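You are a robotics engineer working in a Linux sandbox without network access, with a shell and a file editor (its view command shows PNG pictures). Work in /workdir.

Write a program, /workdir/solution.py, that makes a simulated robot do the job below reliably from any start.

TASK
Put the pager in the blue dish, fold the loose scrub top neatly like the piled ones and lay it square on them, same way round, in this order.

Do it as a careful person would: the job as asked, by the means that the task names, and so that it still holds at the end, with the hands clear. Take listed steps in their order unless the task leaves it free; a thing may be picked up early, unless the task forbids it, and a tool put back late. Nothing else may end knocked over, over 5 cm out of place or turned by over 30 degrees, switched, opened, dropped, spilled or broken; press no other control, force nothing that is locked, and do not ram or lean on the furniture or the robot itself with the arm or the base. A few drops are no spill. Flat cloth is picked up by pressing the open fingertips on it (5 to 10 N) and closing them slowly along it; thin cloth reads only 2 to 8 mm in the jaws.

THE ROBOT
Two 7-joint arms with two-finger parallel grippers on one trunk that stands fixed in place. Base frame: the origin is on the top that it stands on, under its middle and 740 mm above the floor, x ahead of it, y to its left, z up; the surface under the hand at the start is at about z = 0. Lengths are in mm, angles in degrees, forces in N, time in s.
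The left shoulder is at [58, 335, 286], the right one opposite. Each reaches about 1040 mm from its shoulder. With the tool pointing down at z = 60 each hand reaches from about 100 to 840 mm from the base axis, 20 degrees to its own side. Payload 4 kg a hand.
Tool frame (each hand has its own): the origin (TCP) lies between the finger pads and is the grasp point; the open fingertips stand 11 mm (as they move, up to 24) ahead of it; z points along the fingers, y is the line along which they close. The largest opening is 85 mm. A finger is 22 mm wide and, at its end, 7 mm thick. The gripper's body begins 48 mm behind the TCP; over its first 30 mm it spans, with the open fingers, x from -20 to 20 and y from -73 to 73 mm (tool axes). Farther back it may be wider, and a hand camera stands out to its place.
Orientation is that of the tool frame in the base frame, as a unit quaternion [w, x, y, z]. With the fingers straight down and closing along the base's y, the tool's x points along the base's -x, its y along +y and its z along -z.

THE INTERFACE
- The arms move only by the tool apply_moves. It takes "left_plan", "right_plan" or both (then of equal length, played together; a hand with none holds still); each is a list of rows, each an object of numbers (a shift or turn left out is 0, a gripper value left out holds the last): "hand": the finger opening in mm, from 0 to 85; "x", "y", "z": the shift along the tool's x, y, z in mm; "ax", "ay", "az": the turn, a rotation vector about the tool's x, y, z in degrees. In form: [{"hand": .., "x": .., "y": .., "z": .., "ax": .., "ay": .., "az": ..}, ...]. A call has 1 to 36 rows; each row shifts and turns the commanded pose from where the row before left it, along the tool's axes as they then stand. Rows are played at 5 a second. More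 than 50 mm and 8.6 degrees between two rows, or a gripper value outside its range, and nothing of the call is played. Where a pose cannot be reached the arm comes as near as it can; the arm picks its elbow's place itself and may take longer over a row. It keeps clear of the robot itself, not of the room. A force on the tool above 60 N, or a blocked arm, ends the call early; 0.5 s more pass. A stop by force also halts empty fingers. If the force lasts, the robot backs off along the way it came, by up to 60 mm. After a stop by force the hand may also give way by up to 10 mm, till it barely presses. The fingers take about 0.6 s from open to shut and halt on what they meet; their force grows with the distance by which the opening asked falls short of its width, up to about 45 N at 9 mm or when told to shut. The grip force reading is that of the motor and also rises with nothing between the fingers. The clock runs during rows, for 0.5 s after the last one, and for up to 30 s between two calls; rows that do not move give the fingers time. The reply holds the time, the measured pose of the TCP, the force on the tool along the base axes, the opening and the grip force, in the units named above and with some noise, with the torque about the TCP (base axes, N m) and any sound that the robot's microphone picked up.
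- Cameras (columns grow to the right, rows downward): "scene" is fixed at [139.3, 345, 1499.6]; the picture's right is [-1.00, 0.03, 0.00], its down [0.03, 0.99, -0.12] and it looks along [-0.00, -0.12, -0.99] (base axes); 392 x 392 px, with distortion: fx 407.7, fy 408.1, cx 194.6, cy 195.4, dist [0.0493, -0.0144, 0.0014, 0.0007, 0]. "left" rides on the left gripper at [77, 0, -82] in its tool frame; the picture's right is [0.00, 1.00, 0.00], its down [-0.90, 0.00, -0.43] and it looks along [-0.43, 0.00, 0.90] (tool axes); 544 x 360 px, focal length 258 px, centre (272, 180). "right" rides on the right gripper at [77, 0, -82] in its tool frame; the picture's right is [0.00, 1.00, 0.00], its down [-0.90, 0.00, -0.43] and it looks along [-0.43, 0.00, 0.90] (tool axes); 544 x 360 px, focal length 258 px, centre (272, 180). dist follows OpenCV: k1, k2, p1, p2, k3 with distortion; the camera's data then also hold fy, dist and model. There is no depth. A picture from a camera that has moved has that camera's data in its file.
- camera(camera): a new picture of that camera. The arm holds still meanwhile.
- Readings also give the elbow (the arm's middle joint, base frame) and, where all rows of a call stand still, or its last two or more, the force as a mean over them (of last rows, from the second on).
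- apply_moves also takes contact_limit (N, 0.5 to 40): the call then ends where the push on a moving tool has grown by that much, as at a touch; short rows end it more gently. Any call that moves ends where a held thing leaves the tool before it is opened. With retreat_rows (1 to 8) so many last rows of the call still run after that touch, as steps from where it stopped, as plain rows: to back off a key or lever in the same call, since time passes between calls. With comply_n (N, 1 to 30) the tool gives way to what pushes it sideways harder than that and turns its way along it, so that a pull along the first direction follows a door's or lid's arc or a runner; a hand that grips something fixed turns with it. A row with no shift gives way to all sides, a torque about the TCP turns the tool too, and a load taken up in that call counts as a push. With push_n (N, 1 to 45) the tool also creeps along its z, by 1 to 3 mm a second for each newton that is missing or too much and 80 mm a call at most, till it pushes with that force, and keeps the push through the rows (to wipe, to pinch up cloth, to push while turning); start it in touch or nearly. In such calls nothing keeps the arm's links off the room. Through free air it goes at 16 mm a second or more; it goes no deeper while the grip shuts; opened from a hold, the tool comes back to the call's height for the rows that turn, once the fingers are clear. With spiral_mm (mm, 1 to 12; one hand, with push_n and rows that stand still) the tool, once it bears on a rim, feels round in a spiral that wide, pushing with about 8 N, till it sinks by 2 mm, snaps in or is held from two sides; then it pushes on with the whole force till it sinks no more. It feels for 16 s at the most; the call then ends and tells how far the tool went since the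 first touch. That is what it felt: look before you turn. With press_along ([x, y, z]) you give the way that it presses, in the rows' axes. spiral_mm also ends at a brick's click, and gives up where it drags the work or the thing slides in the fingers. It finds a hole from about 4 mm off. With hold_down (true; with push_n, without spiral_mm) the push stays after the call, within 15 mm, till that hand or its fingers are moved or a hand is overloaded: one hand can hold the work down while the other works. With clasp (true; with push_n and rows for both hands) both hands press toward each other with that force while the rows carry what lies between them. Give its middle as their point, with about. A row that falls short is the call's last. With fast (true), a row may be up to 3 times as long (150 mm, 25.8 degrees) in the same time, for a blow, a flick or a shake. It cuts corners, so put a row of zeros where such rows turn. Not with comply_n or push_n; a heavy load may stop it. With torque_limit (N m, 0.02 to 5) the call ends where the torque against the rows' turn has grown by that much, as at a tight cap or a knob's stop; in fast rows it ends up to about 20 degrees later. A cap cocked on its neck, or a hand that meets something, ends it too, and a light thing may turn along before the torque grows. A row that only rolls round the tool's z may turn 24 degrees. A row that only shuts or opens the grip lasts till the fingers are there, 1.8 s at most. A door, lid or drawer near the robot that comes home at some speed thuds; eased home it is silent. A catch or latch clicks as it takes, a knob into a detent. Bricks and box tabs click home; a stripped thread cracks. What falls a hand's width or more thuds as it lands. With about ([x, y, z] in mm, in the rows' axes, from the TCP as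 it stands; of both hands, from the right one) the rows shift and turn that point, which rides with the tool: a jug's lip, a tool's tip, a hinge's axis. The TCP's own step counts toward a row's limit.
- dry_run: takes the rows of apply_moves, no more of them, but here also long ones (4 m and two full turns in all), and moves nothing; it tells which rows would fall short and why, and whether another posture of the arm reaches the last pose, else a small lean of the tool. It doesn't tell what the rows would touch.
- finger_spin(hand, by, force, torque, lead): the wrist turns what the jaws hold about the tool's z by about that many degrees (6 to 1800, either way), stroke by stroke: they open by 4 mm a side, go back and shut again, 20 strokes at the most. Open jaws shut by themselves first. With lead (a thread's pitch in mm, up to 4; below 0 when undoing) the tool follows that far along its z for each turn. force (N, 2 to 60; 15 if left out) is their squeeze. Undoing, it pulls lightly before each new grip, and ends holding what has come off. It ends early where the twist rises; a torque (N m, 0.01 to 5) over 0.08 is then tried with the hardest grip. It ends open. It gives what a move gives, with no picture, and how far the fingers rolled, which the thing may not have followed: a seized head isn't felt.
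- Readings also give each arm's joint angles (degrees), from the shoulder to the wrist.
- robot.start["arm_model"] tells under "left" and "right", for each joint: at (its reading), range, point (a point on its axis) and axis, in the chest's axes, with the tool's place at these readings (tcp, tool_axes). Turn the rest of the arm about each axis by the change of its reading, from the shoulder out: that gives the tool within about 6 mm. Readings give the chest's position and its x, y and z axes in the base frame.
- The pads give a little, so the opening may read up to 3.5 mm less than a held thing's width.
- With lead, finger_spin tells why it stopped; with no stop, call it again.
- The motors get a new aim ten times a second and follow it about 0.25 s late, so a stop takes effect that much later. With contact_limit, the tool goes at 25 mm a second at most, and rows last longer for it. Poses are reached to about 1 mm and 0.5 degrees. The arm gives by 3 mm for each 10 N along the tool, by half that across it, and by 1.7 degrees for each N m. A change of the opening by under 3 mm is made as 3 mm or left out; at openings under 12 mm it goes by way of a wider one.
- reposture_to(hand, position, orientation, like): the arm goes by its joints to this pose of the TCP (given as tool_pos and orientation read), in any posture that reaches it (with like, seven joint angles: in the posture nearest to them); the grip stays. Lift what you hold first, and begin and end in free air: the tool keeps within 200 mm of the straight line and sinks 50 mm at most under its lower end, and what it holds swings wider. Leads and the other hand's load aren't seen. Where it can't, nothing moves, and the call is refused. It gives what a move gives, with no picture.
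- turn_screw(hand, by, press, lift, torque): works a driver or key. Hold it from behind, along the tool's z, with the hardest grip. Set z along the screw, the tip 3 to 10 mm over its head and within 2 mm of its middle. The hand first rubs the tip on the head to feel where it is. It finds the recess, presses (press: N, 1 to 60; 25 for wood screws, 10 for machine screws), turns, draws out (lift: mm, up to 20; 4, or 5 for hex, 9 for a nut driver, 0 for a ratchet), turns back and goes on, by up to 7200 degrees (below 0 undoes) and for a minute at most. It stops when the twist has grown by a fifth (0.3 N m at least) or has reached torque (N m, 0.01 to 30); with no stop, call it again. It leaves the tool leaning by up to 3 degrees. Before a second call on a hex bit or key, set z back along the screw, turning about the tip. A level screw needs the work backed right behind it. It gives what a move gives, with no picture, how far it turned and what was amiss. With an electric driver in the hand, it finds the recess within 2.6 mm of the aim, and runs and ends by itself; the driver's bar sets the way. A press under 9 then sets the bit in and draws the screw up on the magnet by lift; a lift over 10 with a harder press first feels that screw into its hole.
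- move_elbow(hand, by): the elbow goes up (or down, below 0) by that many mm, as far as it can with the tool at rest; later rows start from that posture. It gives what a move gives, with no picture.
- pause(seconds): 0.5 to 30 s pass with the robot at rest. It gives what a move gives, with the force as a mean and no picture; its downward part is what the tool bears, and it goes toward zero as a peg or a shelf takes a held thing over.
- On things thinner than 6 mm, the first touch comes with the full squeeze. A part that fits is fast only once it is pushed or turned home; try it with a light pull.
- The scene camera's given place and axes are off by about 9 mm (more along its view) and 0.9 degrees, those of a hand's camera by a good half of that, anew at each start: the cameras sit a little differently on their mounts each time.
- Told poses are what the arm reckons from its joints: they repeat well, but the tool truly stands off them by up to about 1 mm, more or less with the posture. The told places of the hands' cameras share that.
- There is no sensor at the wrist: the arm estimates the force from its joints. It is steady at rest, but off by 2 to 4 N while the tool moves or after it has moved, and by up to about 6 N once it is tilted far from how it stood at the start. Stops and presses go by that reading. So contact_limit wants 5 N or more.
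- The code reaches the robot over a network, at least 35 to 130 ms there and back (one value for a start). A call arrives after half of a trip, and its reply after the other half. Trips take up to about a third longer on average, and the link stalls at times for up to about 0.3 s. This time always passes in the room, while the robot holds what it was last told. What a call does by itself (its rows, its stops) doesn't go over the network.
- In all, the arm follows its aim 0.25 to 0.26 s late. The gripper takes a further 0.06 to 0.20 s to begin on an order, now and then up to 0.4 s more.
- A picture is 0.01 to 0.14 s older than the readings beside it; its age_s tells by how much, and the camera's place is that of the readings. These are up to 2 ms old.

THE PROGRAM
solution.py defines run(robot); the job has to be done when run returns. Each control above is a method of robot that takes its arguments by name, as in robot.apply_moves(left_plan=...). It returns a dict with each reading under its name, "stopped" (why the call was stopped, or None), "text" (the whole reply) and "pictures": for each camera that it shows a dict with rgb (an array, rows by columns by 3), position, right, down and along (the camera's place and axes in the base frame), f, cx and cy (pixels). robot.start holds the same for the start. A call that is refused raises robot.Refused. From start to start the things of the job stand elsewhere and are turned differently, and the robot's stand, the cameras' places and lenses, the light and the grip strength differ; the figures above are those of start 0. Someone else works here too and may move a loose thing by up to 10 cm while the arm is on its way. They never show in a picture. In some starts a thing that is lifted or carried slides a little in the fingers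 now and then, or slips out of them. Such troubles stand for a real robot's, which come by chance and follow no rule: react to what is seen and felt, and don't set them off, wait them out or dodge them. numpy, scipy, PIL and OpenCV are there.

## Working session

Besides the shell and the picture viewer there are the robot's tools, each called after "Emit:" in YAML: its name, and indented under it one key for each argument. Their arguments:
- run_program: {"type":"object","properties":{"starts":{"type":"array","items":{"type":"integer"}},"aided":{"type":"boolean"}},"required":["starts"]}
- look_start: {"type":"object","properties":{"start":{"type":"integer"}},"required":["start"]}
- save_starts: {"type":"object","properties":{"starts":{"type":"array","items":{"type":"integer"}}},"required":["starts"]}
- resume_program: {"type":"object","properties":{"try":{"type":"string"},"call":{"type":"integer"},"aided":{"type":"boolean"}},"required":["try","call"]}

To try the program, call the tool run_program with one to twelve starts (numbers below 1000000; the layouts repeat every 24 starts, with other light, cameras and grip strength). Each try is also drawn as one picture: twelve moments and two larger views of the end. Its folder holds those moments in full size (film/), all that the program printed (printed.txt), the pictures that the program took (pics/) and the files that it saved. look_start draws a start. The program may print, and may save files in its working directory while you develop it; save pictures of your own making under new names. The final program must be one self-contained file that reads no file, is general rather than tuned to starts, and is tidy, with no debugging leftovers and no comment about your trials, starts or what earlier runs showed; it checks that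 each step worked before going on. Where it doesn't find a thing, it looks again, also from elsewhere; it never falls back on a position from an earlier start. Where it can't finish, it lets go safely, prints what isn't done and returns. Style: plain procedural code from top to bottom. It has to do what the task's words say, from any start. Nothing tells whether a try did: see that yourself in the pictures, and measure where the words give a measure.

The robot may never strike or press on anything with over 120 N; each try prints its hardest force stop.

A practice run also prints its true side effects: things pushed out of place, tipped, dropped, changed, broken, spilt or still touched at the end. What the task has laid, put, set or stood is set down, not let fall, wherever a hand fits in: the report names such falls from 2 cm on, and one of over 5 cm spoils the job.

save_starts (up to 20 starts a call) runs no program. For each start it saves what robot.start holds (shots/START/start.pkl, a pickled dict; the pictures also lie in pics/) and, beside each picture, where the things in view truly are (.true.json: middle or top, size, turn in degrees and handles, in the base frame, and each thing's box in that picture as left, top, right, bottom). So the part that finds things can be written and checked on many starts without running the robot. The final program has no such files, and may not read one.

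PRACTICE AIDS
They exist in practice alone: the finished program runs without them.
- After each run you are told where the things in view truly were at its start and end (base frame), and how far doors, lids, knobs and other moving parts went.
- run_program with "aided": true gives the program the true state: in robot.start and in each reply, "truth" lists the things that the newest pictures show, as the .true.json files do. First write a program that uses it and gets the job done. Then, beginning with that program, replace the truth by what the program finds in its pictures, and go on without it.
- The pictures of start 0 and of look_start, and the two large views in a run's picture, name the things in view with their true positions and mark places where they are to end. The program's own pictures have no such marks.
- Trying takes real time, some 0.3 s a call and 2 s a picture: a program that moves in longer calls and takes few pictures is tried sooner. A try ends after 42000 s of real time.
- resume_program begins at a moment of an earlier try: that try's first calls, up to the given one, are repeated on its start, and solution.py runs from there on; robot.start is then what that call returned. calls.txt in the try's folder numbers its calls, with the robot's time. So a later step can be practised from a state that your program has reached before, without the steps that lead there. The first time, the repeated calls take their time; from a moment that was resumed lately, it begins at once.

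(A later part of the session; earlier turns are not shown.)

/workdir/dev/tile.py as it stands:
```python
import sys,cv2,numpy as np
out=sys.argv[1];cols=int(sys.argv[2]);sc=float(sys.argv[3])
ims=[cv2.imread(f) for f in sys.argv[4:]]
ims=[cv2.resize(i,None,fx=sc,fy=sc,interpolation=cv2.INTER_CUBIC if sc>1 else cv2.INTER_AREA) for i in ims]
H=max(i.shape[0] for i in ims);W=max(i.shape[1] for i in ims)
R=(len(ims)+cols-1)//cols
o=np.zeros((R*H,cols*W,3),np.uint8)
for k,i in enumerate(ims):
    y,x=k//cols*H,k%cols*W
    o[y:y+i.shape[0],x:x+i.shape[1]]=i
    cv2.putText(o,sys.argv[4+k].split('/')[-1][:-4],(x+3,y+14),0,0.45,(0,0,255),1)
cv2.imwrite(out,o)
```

View /workdir/dev/t.png

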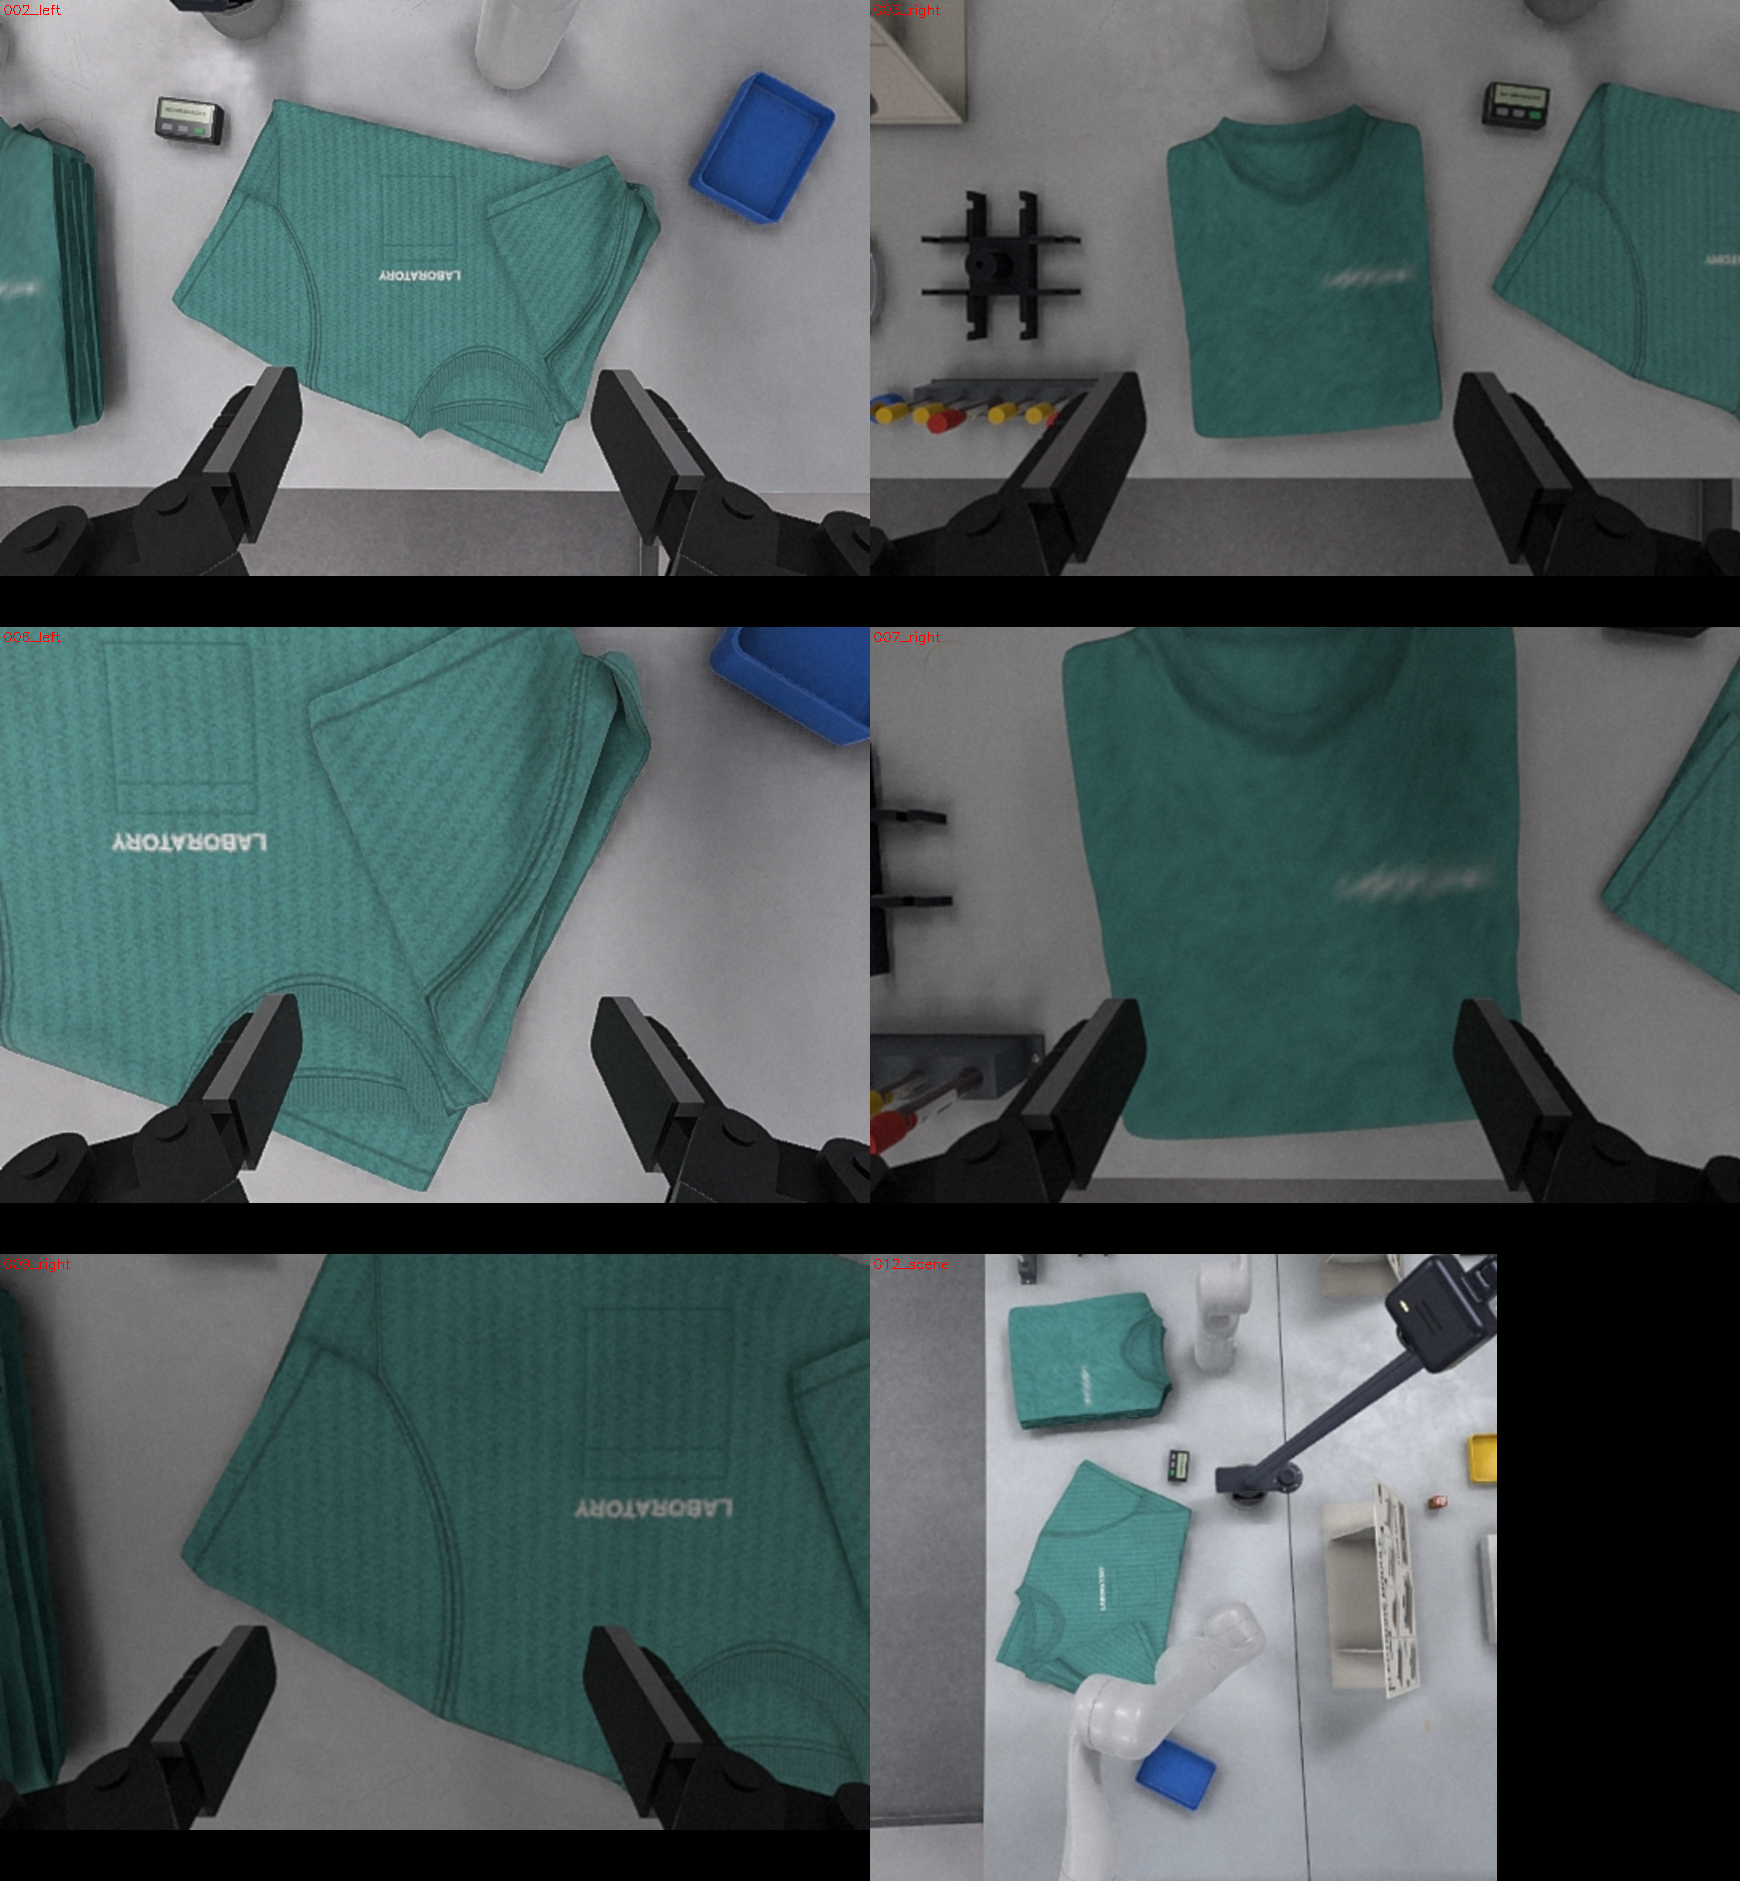

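View /workdir/runs/005_start0/film.png

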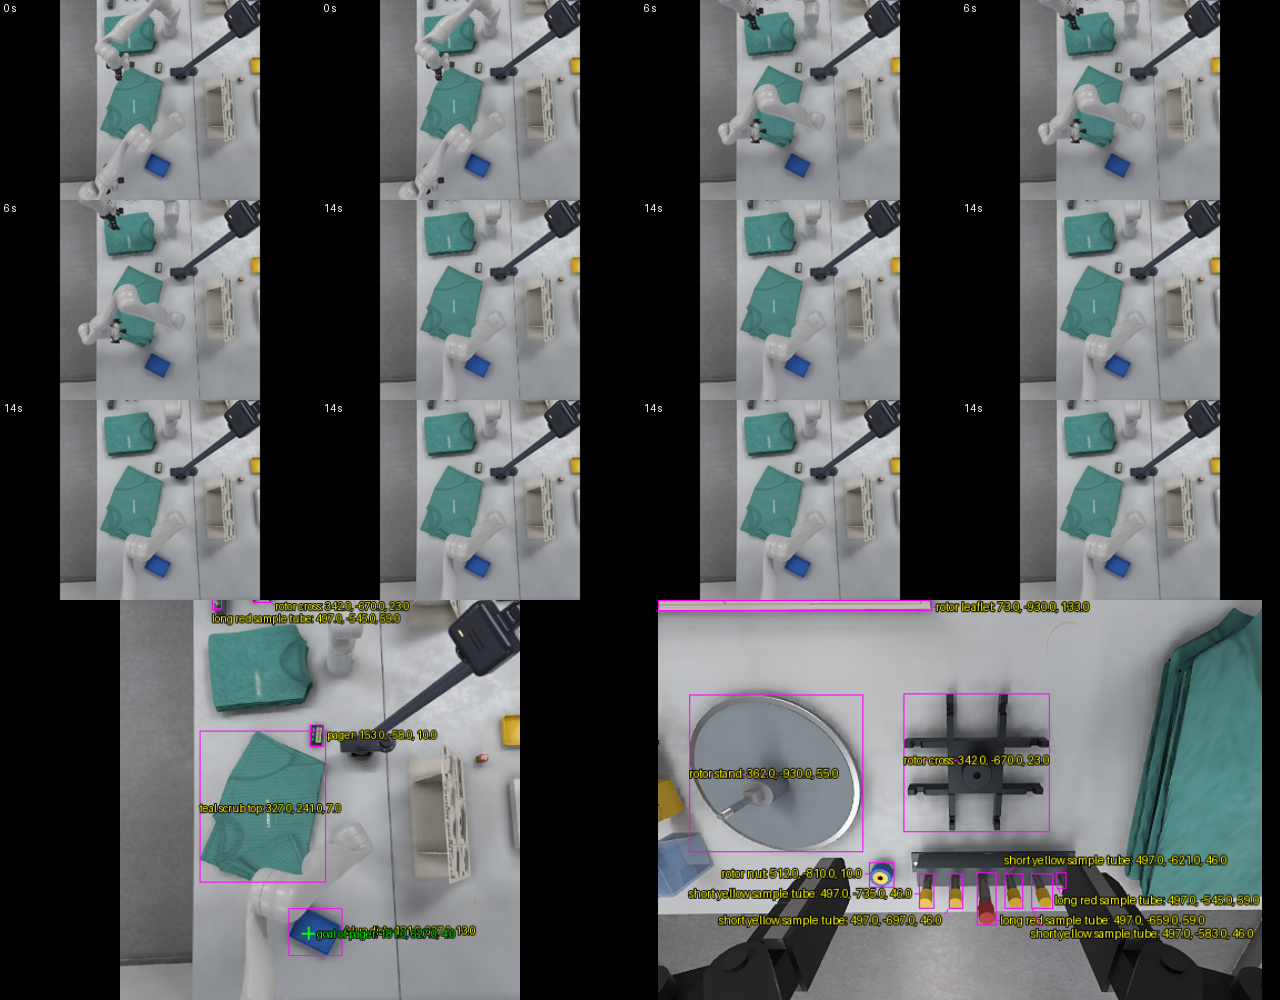

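```bash
cd /workdir
cat > dev/lib.py <<'E'
import time, pickle
import numpy as np, cv2
from scipy.spatial.transform import Rotation as Rot
np.set_printoptions(precision=1,suppress=True,linewidth=200)
S={}
HANDS=('left','right')
SH={'left':np.array([58,335,286.]),'right':np.array([58,-335,286.])}
def quat_R(q): return Rot.from_quat([q[1],q[2],q[3],q[0]]).as_matrix()
def R_quat(R):
    q=Rot.from_matrix(R).as_quat(); return [float(q[3]),float(q[0]),float(q[1]),float(q[2])]
def unit(a): return np.array([np.cos(np.radians(a)),np.sin(np.radians(a))])
def az(v): return np.degrees(np.arctan2(v[1],v[0]))
def wrap(a): return (a+180)%360-180
def ori(heading,lean=0,toward=None):
    """tool down with camera side at heading; then fingers leaned toward an azimuth"""
    c,s=unit(heading)
    R=np.array([[c,s,0],[s,-c,0],[0,0,-1.]])
    if toward is None: toward=heading
    c,s=unit(toward)
    return Rot.from_rotvec(np.radians(lean)*np.array([s,-c,0])).as_matrix()@R
def init(robot):
    S['robot']=robot; S['r']=robot.start; S['t0']=time.time(); S['n']=0
    if 'left_tool_pos' not in robot.start: S['r']=robot.pause(seconds=0.5)
    S['cmd']={h:pose(h) for h in HANDS}
def pose(h):
    r=S['r']; return np.array(r[h+'_tool_pos'],float),quat_R(r[h+'_orientation'])
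def P(x,y=None,z=None):
    if y is None: return np.array(x,float)
    if z is None: return np.array([x[0],x[1],y],float)
    return np.array([x,y,z],float)
def seg(a,b,n):
    rv=Rot.from_matrix(a[1].T@b[1]).as_rotvec()
    return [(a[0]+(b[0]-a[0])*k/n,a[1]@Rot.from_rotvec(rv*k/n).as_matrix()) for k in range(1,n+1)]
def to_rows(a,path):
    out=[]
    for b in path:
        d=a[1].T@(b[0]-a[0]); w=np.degrees(Rot.from_matrix(a[1].T@b[1]).as_rotvec())
        r=dict(x=d[0],y=d[1],z=d[2],ax=w[0],ay=w[1],az=w[2])
        if len(b)>2 and b[2] is not None: r['hand']=b[2]
        out.append({k:round(float(v),3) for k,v in r.items()}); a=b
    return out
def status(tag=''):
    r=S['r']
    print(tag,'t=%.1f wall=%.0f'%(r['time_s'],time.time()-S['t0']),r['stopped'] or '',*[f"| {h[0]} {r[h+'_tool_pos']} w={r[h+'_width']} F={r[h+'_contact_force']}" for h in HANDS])
def play(paths,**kw):
    n=len(next(iter(paths.values())))
    for i in range(0,n,36):
        pl={h+'_plan':to_rows(pose(h) if kw.get('measured',True) else S['cmd'][h],p[i:i+36]) for h,p in paths.items()}
        S['r']=S['robot'].apply_moves(**pl,**{k:v for k,v in kw.items() if k!='measured'})
        for h,p in paths.items(): S['cmd'][h]=p[min(i+36,n)-1][:2]
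        if S['r']['stopped']: break
    for h,p in paths.items():
        e=np.linalg.norm(pose(h)[0]-p[-1][0]); a=np.degrees(Rot.from_matrix(pose(h)[1].T@p[-1][1]).magnitude())
        if (e>4 or a>2) and not kw.get('push_n') and not kw.get('contact_limit'): print('   SHORT',h,round(e,1),round(a,1),S['r'][h+'_joint angles'])
    return S['r']
def through(way,step=45,turn=8,**kw):
    """way: {hand:[(p,R[,hand]),...]} equal lengths"""
    cur={h:pose(h) for h in way}; paths={h:[] for h in way}
    for k in range(len(next(iter(way.values())))):
        n=1
        for h in way:
            b=way[h][k]; R=cur[h][1] if b[1] is None else b[1]
            n=max(n,np.linalg.norm(P(b[0])-cur[h][0])/step,np.degrees(Rot.from_matrix(cur[h][1].T@R).magnitude())/turn)
        n=int(np.ceil(n))
        for h in way:
            b=way[h][k]; t=(P(b[0]),cur[h][1] if b[1] is None else b[1])
            paths[h]+=[q+(b[2] if len(b)>2 else None,) for q in seg(cur[h],t,n)]; cur[h]=t
    return play(paths,**kw)
def go(step=45,turn=8,opts={},**t): return through({h:[v] for h,v in t.items()},step,turn,**opts)
def heading_of(R):
    z=R[:,2]; ax=np.cross(z,[0,0,-1.]); s=np.linalg.norm(ax)
    if s>1e-6: R=Rot.from_rotvec(ax/s*np.arctan2(s,-z[2])).as_matrix()@R
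    return az(R[:,0])
def lean_of(R):
    z=R[:,2]; return np.degrees(np.arccos(np.clip(-z[2],-1,1)))*z[:2]/max(1e-9,np.linalg.norm(z[:2]))
def travel(step=45,**t):
    """free move; heading unwinds by way of the outward direction"""
    info={};n=1
    for h,b in t.items():
        p0,R0=pose(h); p1=P(b[0]); R1=b[1]
        a0=az(p0-SH[h]); a1=a0+wrap(az(p1-SH[h])-a0)
        j7=S['r'][h+'_joint angles'][6]*(-1 if h=='left' else 1)
        j5=0
        rel0=wrap(heading_of(R0)-a0)
        if abs(rel0)>120 and rel0*j7<0: rel0+=360*np.sign(j7)
        h0=a0+rel0; h1=a1+wrap(heading_of(R1)-a1)
        l0,l1=lean_of(R0),lean_of(R1)
        info[h]=(p0,p1,h0,h1,l0,l1,b[2] if len(b)>2 else None)
        n=max(n,np.linalg.norm(p1-p0)/step,np.hypot(h1-h0,np.linalg.norm(l1-l0))/7.5)
    n=int(np.ceil(n)); paths={}
    for h,(p0,p1,h0,h1,l0,l1,w) in info.items():
        paths[h]=[]
        for k in range(1,n+1):
            s=k/n; l=l0+(l1-l0)*s
            paths[h].append((p0+(p1-p0)*s,ori(h0+(h1-h0)*s,np.linalg.norm(l),az(l)),w))
    return play(paths)
def grip(n=1,opts={},**w):
    pl={}
    for h,v in w.items():
        w0=S['r'][h+'_width']
        pl[h+'_plan']=[dict(hand=float(np.clip(w0+(v-w0)*k/n,0,85))) for k in range(1,n+1)]
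    S['r']=S['robot'].apply_moves(**pl,**opts); return S['r']
def cam(c,name=None):
    r=S['robot'].camera(camera=c); S['truth']=r.get('truth')
    p=r['pictures'][c]
    if name:
        pickle.dump(p,open(f'{name}.pkl','wb')); cv2.imwrite(f'v{S["n"]:02d}_{name}.png',p['rgb'][:,:,::-1]); S['n']+=1
    return p
def shirt():
    for t in S.get('truth') or []:
        if t['name']=='teal scrub top': return t
def pshirt():
    t=shirt()
    if t: print('  shirt',{k:v for k,v in t.items() if k not in('name',)})
def project(p,X):
    d=np.asarray(X,float)-p['position']; z=d@p['along']; x=d@p['right']/z; y=d@p['down']/z
    if 'dist' in p:
        k1,k2,p1,p2,k3=p['dist']; r2=x*x+y*y; f=1+k1*r2+k2*r2*r2+k3*r2**3
        x,y=x*f+2*p1*x*y+p2*(r2+2*x*x),y*f+p1*(r2+2*y*y)+2*p2*x*y
    return np.stack([p['f']*x+p['cx'],p.get('fy',p['f'])*y+p['cy']],-1),z
def topview(p,x0,x1,y0,y1,z=2,res=1.):
    """rows = x, cols = y"""
    X,Y=np.meshgrid(np.arange(x0,x1,res),np.arange(y0,y1,res),indexing='ij')
    uv,d=project(p,np.stack([X,Y,np.full_like(X,z)],-1)); uv[d<=0]=-100
    return cv2.remap(p['rgb'],uv[...,0].astype('f4'),uv[...,1].astype('f4'),cv2.INTER_CUBIC)
def campose(c,target,heading):
    """tool pose whose camera stands at c and looks at target; heading = azimuth of picture's up side"""
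    al=P(target)-P(c); al/=np.linalg.norm(al)
    up=np.append(unit(heading),0) if heading is not None else np.array([0,0,1.])
    dn=-(up-al*(up@al)); dn/=np.linalg.norm(dn); rt=np.cross(dn,al)
    T=np.array([[0,1,0],[-.903,0,-.43],[-.43,0,.903]]).T
    R=np.stack([rt,dn,al],1)@np.linalg.inv(T); R=Rot.from_matrix(R).as_matrix()
    return P(c)-R@np.array([77,0,-82.]),R
E
cat > solution.py <<'E'
import sys; sys.path.insert(0,'/workdir/dev')
from lib import *
def run(robot):
    init(robot)
    travel(left=(P(420,500,300),ori(0)),right=campose([330,240,560],[330,240,0],20)); status(); print(S['r']['left_joint angles'],S['r']['right_joint angles'])
    cam('right','over'); pshirt()
    travel(right=campose([330,0,170],[300,330,20],None)); status()
    travel(left=(P(282,335,60),ori(0),40)); status()
    cam('right','a')
    go(left=(P(282,335,32),ori(0))); status()
    go(step=4,left=(P(282,335,5),ori(0)),opts=dict(contact_limit=5)); status('touch')
    cam('right','b');cam('left','b2')
    grip(8,dict(push_n=7),left=0); status('shut')
    cam('right','c');cam('left','c2')
    p=pose('left')[0]
    go(step=15,left=(p+[0,20,80],None)); status('up')
    cam('right','d');cam('left','d2'); pshirt()
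    go(step=15,left=(p+[30,120,170],None)); status('up')
    cam('right','e');cam('scene','e2'); pshirt()
E
```

```text
(no output)
```

Emit:
run_program:
  starts: [0]
  aided: true

```text
start 0: the program ran to its end; ended at 29 s after 18 calls; force stops 0; side effects: st pile is still touched; st top is still touched; picture: runs/006_start0/film.png
truly, at the start (base frame, mm): pager middle [153.0, -58.0, 10.0], turned 83.0 degrees; dish top [181.0, 627.0, 4.0], turned 62.0 degrees; teal scrub top middle [327.0, 241.0, 7.0], its own corners (two of the hem, then the upper outer ends) [[579.0, 374.0, 2.0], [370.0, -76.0, 2.0], [387.0, -66.0, 5.0], [279.0, 303.0, 9.0]], the middle of its top edge [513.0, 298.0, 6.0], 49% lying open; blue dish middle [181.0, 627.0, 13.0], turned 62.0 degrees; folded teal scrub top middle [349.0, -310.0, 49.0], turned 95.0 degrees; folded teal scrub top middle [340.0, -312.0, 29.0], turned 96.0 degrees; folded teal scrub top middle [334.0, -316.0, 9.0], turned 93.0 degrees
truly, at the end (base frame, mm): pager middle [153.0, -58.0, 10.0], turned 83.0 degrees; dish top [181.0, 627.0, 4.0], turned 62.0 degrees; teal scrub top middle [330.0, 249.0, 22.0], its own corners (two of the hem, then the upper outer ends) [[578.0, 374.0, 2.0], [369.0, -74.0, 2.0], [386.0, -64.0, 6.0], [309.0, 442.0, 167.0]], the middle of its top edge [513.0, 298.0, 6.0], 48% lying open; blue dish middle [181.0, 627.0, 13.0], turned 62.0 degrees; folded teal scrub top middle [339.0, -313.0, 29.0], turned 95.0 degrees; folded teal scrub top middle [349.0, -311.0, 48.0], turned 94.0 degrees; folded teal scrub top middle [334.0, -316.0, 9.0], turned 93.0 degrees
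 t=5.4 wall=4  | l [419.9, 499.9, 301.1] w=85.2 F=[-0.7, -1.3, 0.7] | r [298.1, 228.5, 452.9] w=85.2 F=[0.2, 2.4, -1.9]
[-33.1, 13.5, -9.6, 92.4, 2.2, 74.3, 23.6] [91.6, 33.7, 36.9, 42.0, -2.5, 90.6, -43.8]
  shirt {'centre': [327.0, 241.0, 7.0], 'corners': [[579.0, 374.0, 2.0], [238.0, 491.0, 24.0], [125.0, 44.0, 10.0], [368.0, -84.0, 3.0]], 'top_z': 48.0, 'own_corners': [[579.0, 374.0, 2.0], [370.0, -76.0, 2.0], [387.0, -66.0, 5.0], [279.0, 303.0, 9.0]], 'lies_open': 0.49, 'neck': [513.0, 298.0, 6.0]}
   SHORT right 7.3 1.3 [-17.6, 92.4, -46.4, 122.3, 86.3, -38.8, 26.1]
 t=11.3 wall=9 stopped in row 16 (right hand): the arm was blocked (forearm on something outside); the commanded pose is now the measured one | l [420.0, 499.9, 301.0] w=85.2 F=[-0.9, -1.3, 0.6] | r [324.2, 84.8, 101.5] w=85.2 F=[3.2, -1.0, -0.8]
 t=15.9 wall=22  | l [282.3, 334.7, 60.3] w=40.4 F=[2.4, -0.3, 3.6] | r [324.0, 84.7, 100.7] w=85.2 F=[1.2, 0.0, 2.3]
   SHORT left 10.1 0.3 [-49.8, 66.3, -86.0, 145.2, 79.0, 68.4, -92.6]
 t=19.3 wall=33  | l [283.9, 334.7, 41.9] w=40.4 F=[-1.1, -0.4, 0.9] | r [324.0, 84.7, 100.7] w=85.2 F=[0.9, -0.6, -0.6]
touch t=20.9 wall=50  | l [285.0, 335.2, 28.9] w=40.4 F=[-1.3, -0.9, 5.1] | r [324.1, 84.8, 101.2] w=85.2 F=[0.7, -1.1, 0.1]
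shut t=23.6 wall=96  | l [285.6, 335.9, 30.1] w=2.9 F=[-0.7, 0.7, 6.9] | r [324.2, 84.8, 101.1] w=85.2 F=[0.5, -0.9, 1.3]
up t=25.7 wall=125  | l [285.7, 355.1, 108.1] w=2.9 F=[-0.7, -0.8, -0.3] | r [324.1, 84.7, 100.7] w=85.2 F=[0.4, -1.1, 2.3]
  shirt {'centre': [326.0, 240.0, 10.0], 'corners': [[578.0, 374.0, 2.0], [245.0, 484.0, 17.0], [124.0, 49.0, 10.0], [367.0, -82.0, 3.0]], 'top_z': 100.0, 'own_corners': [[578.0, 374.0, 2.0], [369.0, -74.0, 2.0], [386.0, -64.0, 6.0], [280.0, 343.0, 74.0]], 'lies_open': 0.48, 'neck': [513.0, 298.0, 6.0]}
up t=28.5 wall=155  | l [314.9, 455.1, 200.2] w=2.9 F=[-1.7, 0.2, 1.4] | r [323.7, 84.5, 100.8] w=85.2 F=[1.8, 0.1, 0.4]
  shirt {'centre': [330.0, 249.0, 22.0], 'corners': [[578.0, 374.0, 2.0], [263.0, 506.0, 39.0], [124.0, 49.0, 10.0], [367.0, -82.0, 3.0]], 'top_z': 193.0, 'own_corners': [[578.0, 374.0, 2.0], [369.0, -74.0, 2.0], [386.0, -64.0, 6.0], [309.0, 442.0, 167.0]], 'lies_open': 0.48, 'neck': [513.0, 298.0, 6.0]}
```

```bash
cd /workdir; cat > dev/last.sh <<'E'
#!/bin/bash
# usage: last.sh cols scale [pattern]
d=$(ls -d /workdir/runs/*/ | tail -1); echo $d
python3 /workdir/dev/tile.py /workdir/dev/t.png $1 $2 $d${3:-v*}.png
E
chmod +x dev/last.sh; dev/last.sh 3 1
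```

```text
/workdir/runs/006_start0/
```

View /workdir/dev/t.png

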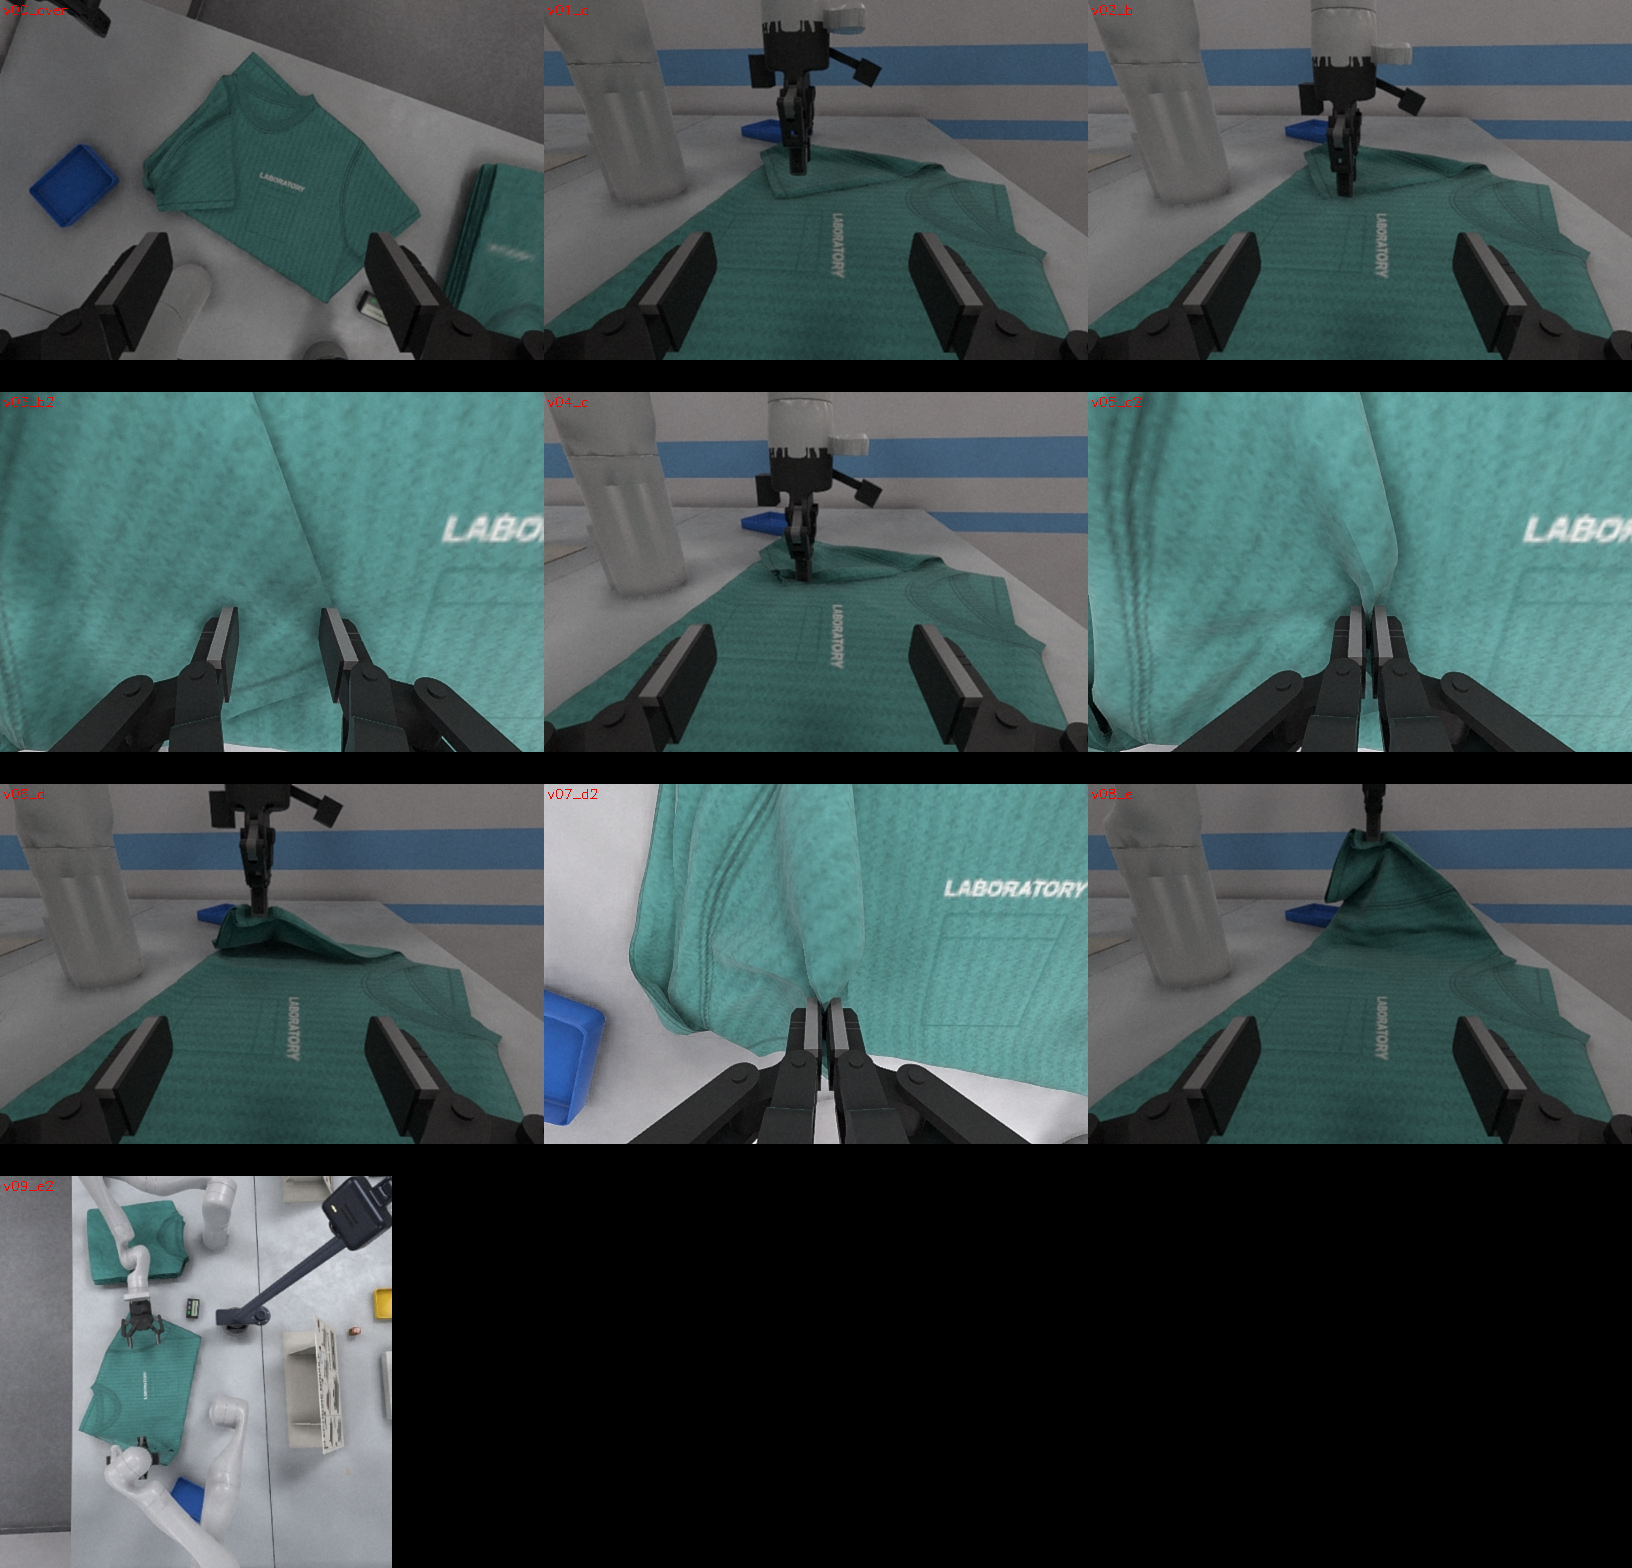

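```bash
cd /workdir; which gcc g++ cc clang; pip list 2>/dev/null | head -30; cat > dev/grid.py <<'E'
import sys,pickle,json; sys.path.insert(0,'/workdir/dev')
from lib import *
def load(f):
    if f.endswith('.pkl'): return pickle.load(open(f,'rb'))
    p={k:(np.array(v) if isinstance(v,list) else v) for k,v in json.load(open(f[:-4]+'.json')).items()}
    p['rgb']=cv2.imread(f)[:,:,::-1].copy(); return p
def grid(p,x0,x1,y0,y1,z=3,res=1.,gain=None,step=100):
    im=topview(p,x0,x1,y0,y1,z,res).astype('f4')
    im=np.clip(im*(gain or 200/np.percentile(im,90)),0,255).astype('u1')[:,:,::-1].copy()
    for x in range(int(np.ceil(x0/step))*step,int(x1),step):
        for y in range(int(np.ceil(y0/step))*step,int(y1),step):
            cv2.drawMarker(im,(int((y-y0)/res),int((x-x0)/res)),(0,0,255),cv2.MARKER_CROSS,7,1)
        cv2.putText(im,str(x),(0,int((x-x0)/res)+4),0,.4,(0,255,255),1)
    for y in range(int(np.ceil(y0/step))*step,int(y1),step): cv2.putText(im,str(y),(int((y-y0)/res)-10,10),0,.4,(0,255,255),1)
    return im
if __name__=='__main__':
    a=[float(v) for v in sys.argv[1].split(',')]
    ims=[grid(load(f),*a) for f in sys.argv[2:]]
    if len(ims)>2:
        if len(ims)%2: ims.append(ims[0]*0)
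        o=np.vstack([np.hstack(ims[i:i+2]) for i in range(0,len(ims),2)])
    else: o=np.hstack(ims)
    cv2.imwrite('/workdir/dev/t.png',o)
E
python3 dev/grid.py -60,640,-220,740,5,0.7 runs/005_start0/pics/002_left.png
```

```text
which: no gcc in (/usr/local/sbin:/usr/local/bin:/usr/sbin:/usr/bin:/sbin:/bin)
which: no g++ in (/usr/local/sbin:/usr/local/bin:/usr/sbin:/usr/bin:/sbin:/bin)
which: no cc in (/usr/local/sbin:/usr/local/bin:/usr/sbin:/usr/bin:/sbin:/bin)
which: no clang in (/usr/local/sbin:/usr/local/bin:/usr/sbin:/usr/bin:/sbin:/bin)
```

View /workdir/dev/t.png

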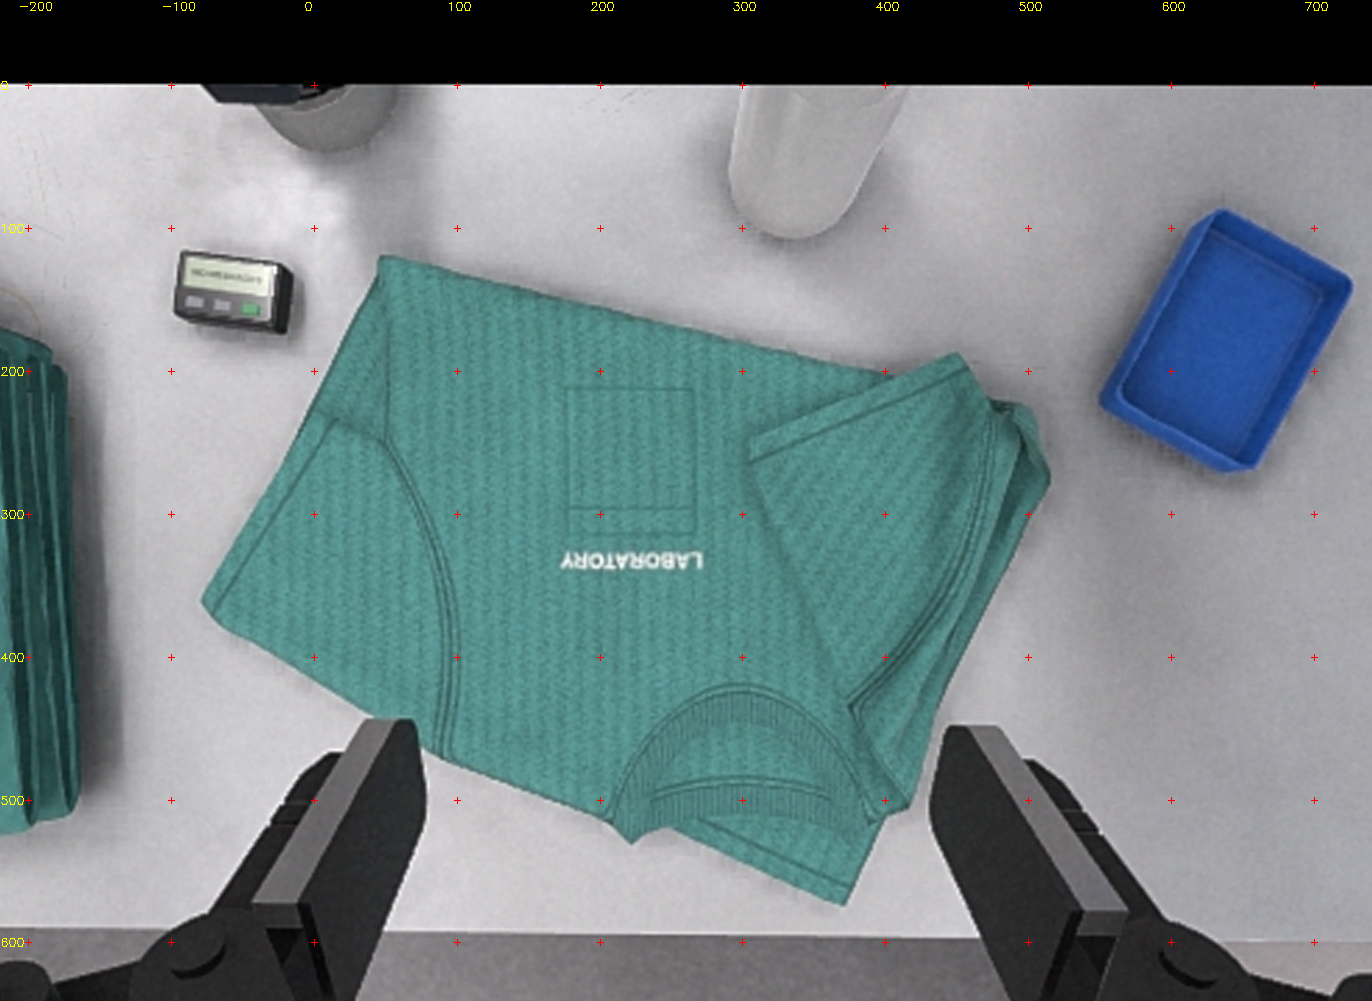

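```bash
cd /workdir
cat >> dev/lib.py <<'E'

def arm_cost(h,p,t):
    """t: (N,3) tool directions -> penalty"""
    W=P(p)-309*t-SH[h]; d=np.linalg.norm(W,axis=1); r=np.hypot(W[:,0],W[:,1])
    dd=np.clip(d,150,733); el=np.arctan2(W[:,2],r)
    fe=el-np.arccos(np.clip((314**2+dd**2-420**2)/(2*314*dd),-1,1))
    f=np.stack([np.cos(fe)*W[:,0]/r,np.cos(fe)*W[:,1]/r,np.sin(fe)],1)
    j6=np.degrees(np.arccos(np.clip((f*t).sum(1),-1,1)))
    pos=lambda a:np.maximum(a,0)
    return (pos(d-705)*3)**2+(pos(275-d)*3)**2+(pos(j6-106)*10)**2+(pos(150-r)*1)**2
_g=np.arange(-90,91,2.); LG=np.stack(np.meshgrid(_g,_g),-1).reshape(-1,2); LG=LG[np.hypot(*LG.T)<=90]
def lean_dirs(L):
    a=np.radians(np.hypot(*L.T)); n=L/np.maximum(np.hypot(*L.T),1e-9)[:,None]
    return np.column_stack([n*np.sin(a)[:,None],-np.cos(a)])
def fit(h,p,heading,pref=(0,0),level=False,w=None):
    L=LG if not level else np.arange(-70,71,1.)[:,None]*unit(heading)
    c=arm_cost(h,p,lean_dirs(L))+((L-pref)**2).sum(1)
    l=L[np.argmin(c)]
    return (P(p),ori(heading,np.hypot(*l),az(l)),w)
def tipz(R): 
    """TCP height at which nearly shut fingertips touch"""
    return 23*-R[2,2]+11*abs(R[2,0])
def pinch(spots,opening=36,n=6,push=7,z0=3):
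    """spots {hand:(xy,heading)}; fingertips' middle lands on xy"""
    T={}
    for h,(xy,hd) in spots.items():
        R=fit(h,P(xy,22),hd,level=True)[1]
        T[h]=(P(np.array(xy)-20*R[:2,2],z0+tipz(R)),R)
    travel(**{h:(p+[0,0,60],R,opening) for h,(p,R) in T.items()})
    go(step=25,**{h:(p+[0,0,6],R) for h,(p,R) in T.items()})
    pl={h+'_plan':[dict(hand=opening)]*3+[dict(hand=opening*(1-k/n)) for k in range(1,n+1)]+[dict(hand=0)] for h in T}
    S['r']=S['robot'].apply_moves(**pl,push_n=push); status('pinch')
def joints(): print('   J',S['r']['left_joint angles'],S['r']['right_joint angles'])
def pager_truth():
    T={t['name']:t for t in S['robot'].start['truth']}
    pg,ds=T['pager'],T['blue dish']
    hd=wrap(pg['yaw']*2+120)/2-60
    travel(left=(P(380,300,250),ori(0),70),right=(P(400,-350,250),ori(0)))
    travel(left=(P(pg['centre'][:2],120),ori(hd)))
    go(left=(P(pg['centre'][:2],24),None)); grip(1,left=40); go(left=(P(pg['centre'][:2],120),None)); status('pager')
    hd=wrap(ds['yaw']*2-120)/2+60
    travel(left=(P(380,300,150),ori(0)))
    travel(left=(P(ds['centre'][:2],120),ori(hd)))
    go(left=(P(ds['centre'][:2],29),None)); grip(1,left=62); go(left=(P(ds['centre'][:2],150),None)); status('dish')
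E
cat > solution.py <<'E'
import sys; sys.path.insert(0,'/workdir/dev')
from lib import *
def run(robot):
    init(robot); var=0 if abs(robot.start['left_tool_pos'][0]-442)<1 else 1
    print('variant',var,time.ctime())
    pager_truth()
    travel(left=(P(450,200,150),ori(0)),right=(P(350,-250,200),ori(120)))
    pinch({'left':((458,108),0)})
    go(step=35,left=fit('left',P(458,270,210),30)); status()
    cam('scene','lifted'); cam('right','r'); pshirt()
    pinch({'right':((359,-46),154)})
    cam('right','r')
    through({'left':[fit('left',P(440,330,330),55),fit('left',P(420,420,500),80),fit('left',P(400,470,600),90)],
             'right':[fit('right',P(400,-46,250),130),fit('right',P(410,-80,500),100),fit('right',P(400,-110,630),90)]},step=35); status(); joints()
    cam('scene','hang'); cam('left','l'); cam('right','r'); pshirt()
    if var==0: pts=[(290,570),(180,450),(300,340),(620,40)]
    else: pts=[(200,600),(190,480),(300,370),(620,40)]
    through({'left':[fit('left',P(x,470,z),90) for x,z in pts[:2]],'right':[fit('right',P(x,-110,z+30),90) for x,z in pts[:2]]},step=35); status(); joints()
    cam('scene','near'); pshirt()
    through({'left':[fit('left',P(x,470,z),90) for x,z in pts[2:]],'right':[fit('right',P(x+35,-110,z),90) for x,z in pts[2:]]},step=35); status(); joints()
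    grip(1,left=40,right=40)
    go(left=(pose('left')[0]+[30,0,100],None),right=(pose('right')[0]+[30,0,100],None))
    travel(left=campose([400,200,560],[400,200,0],0),right=(P(450,-400,250),ori(0)))
    cam('left','over'); cam('scene','end'); pshirt(); print(time.ctime())
E
```

```text
(no output)
```

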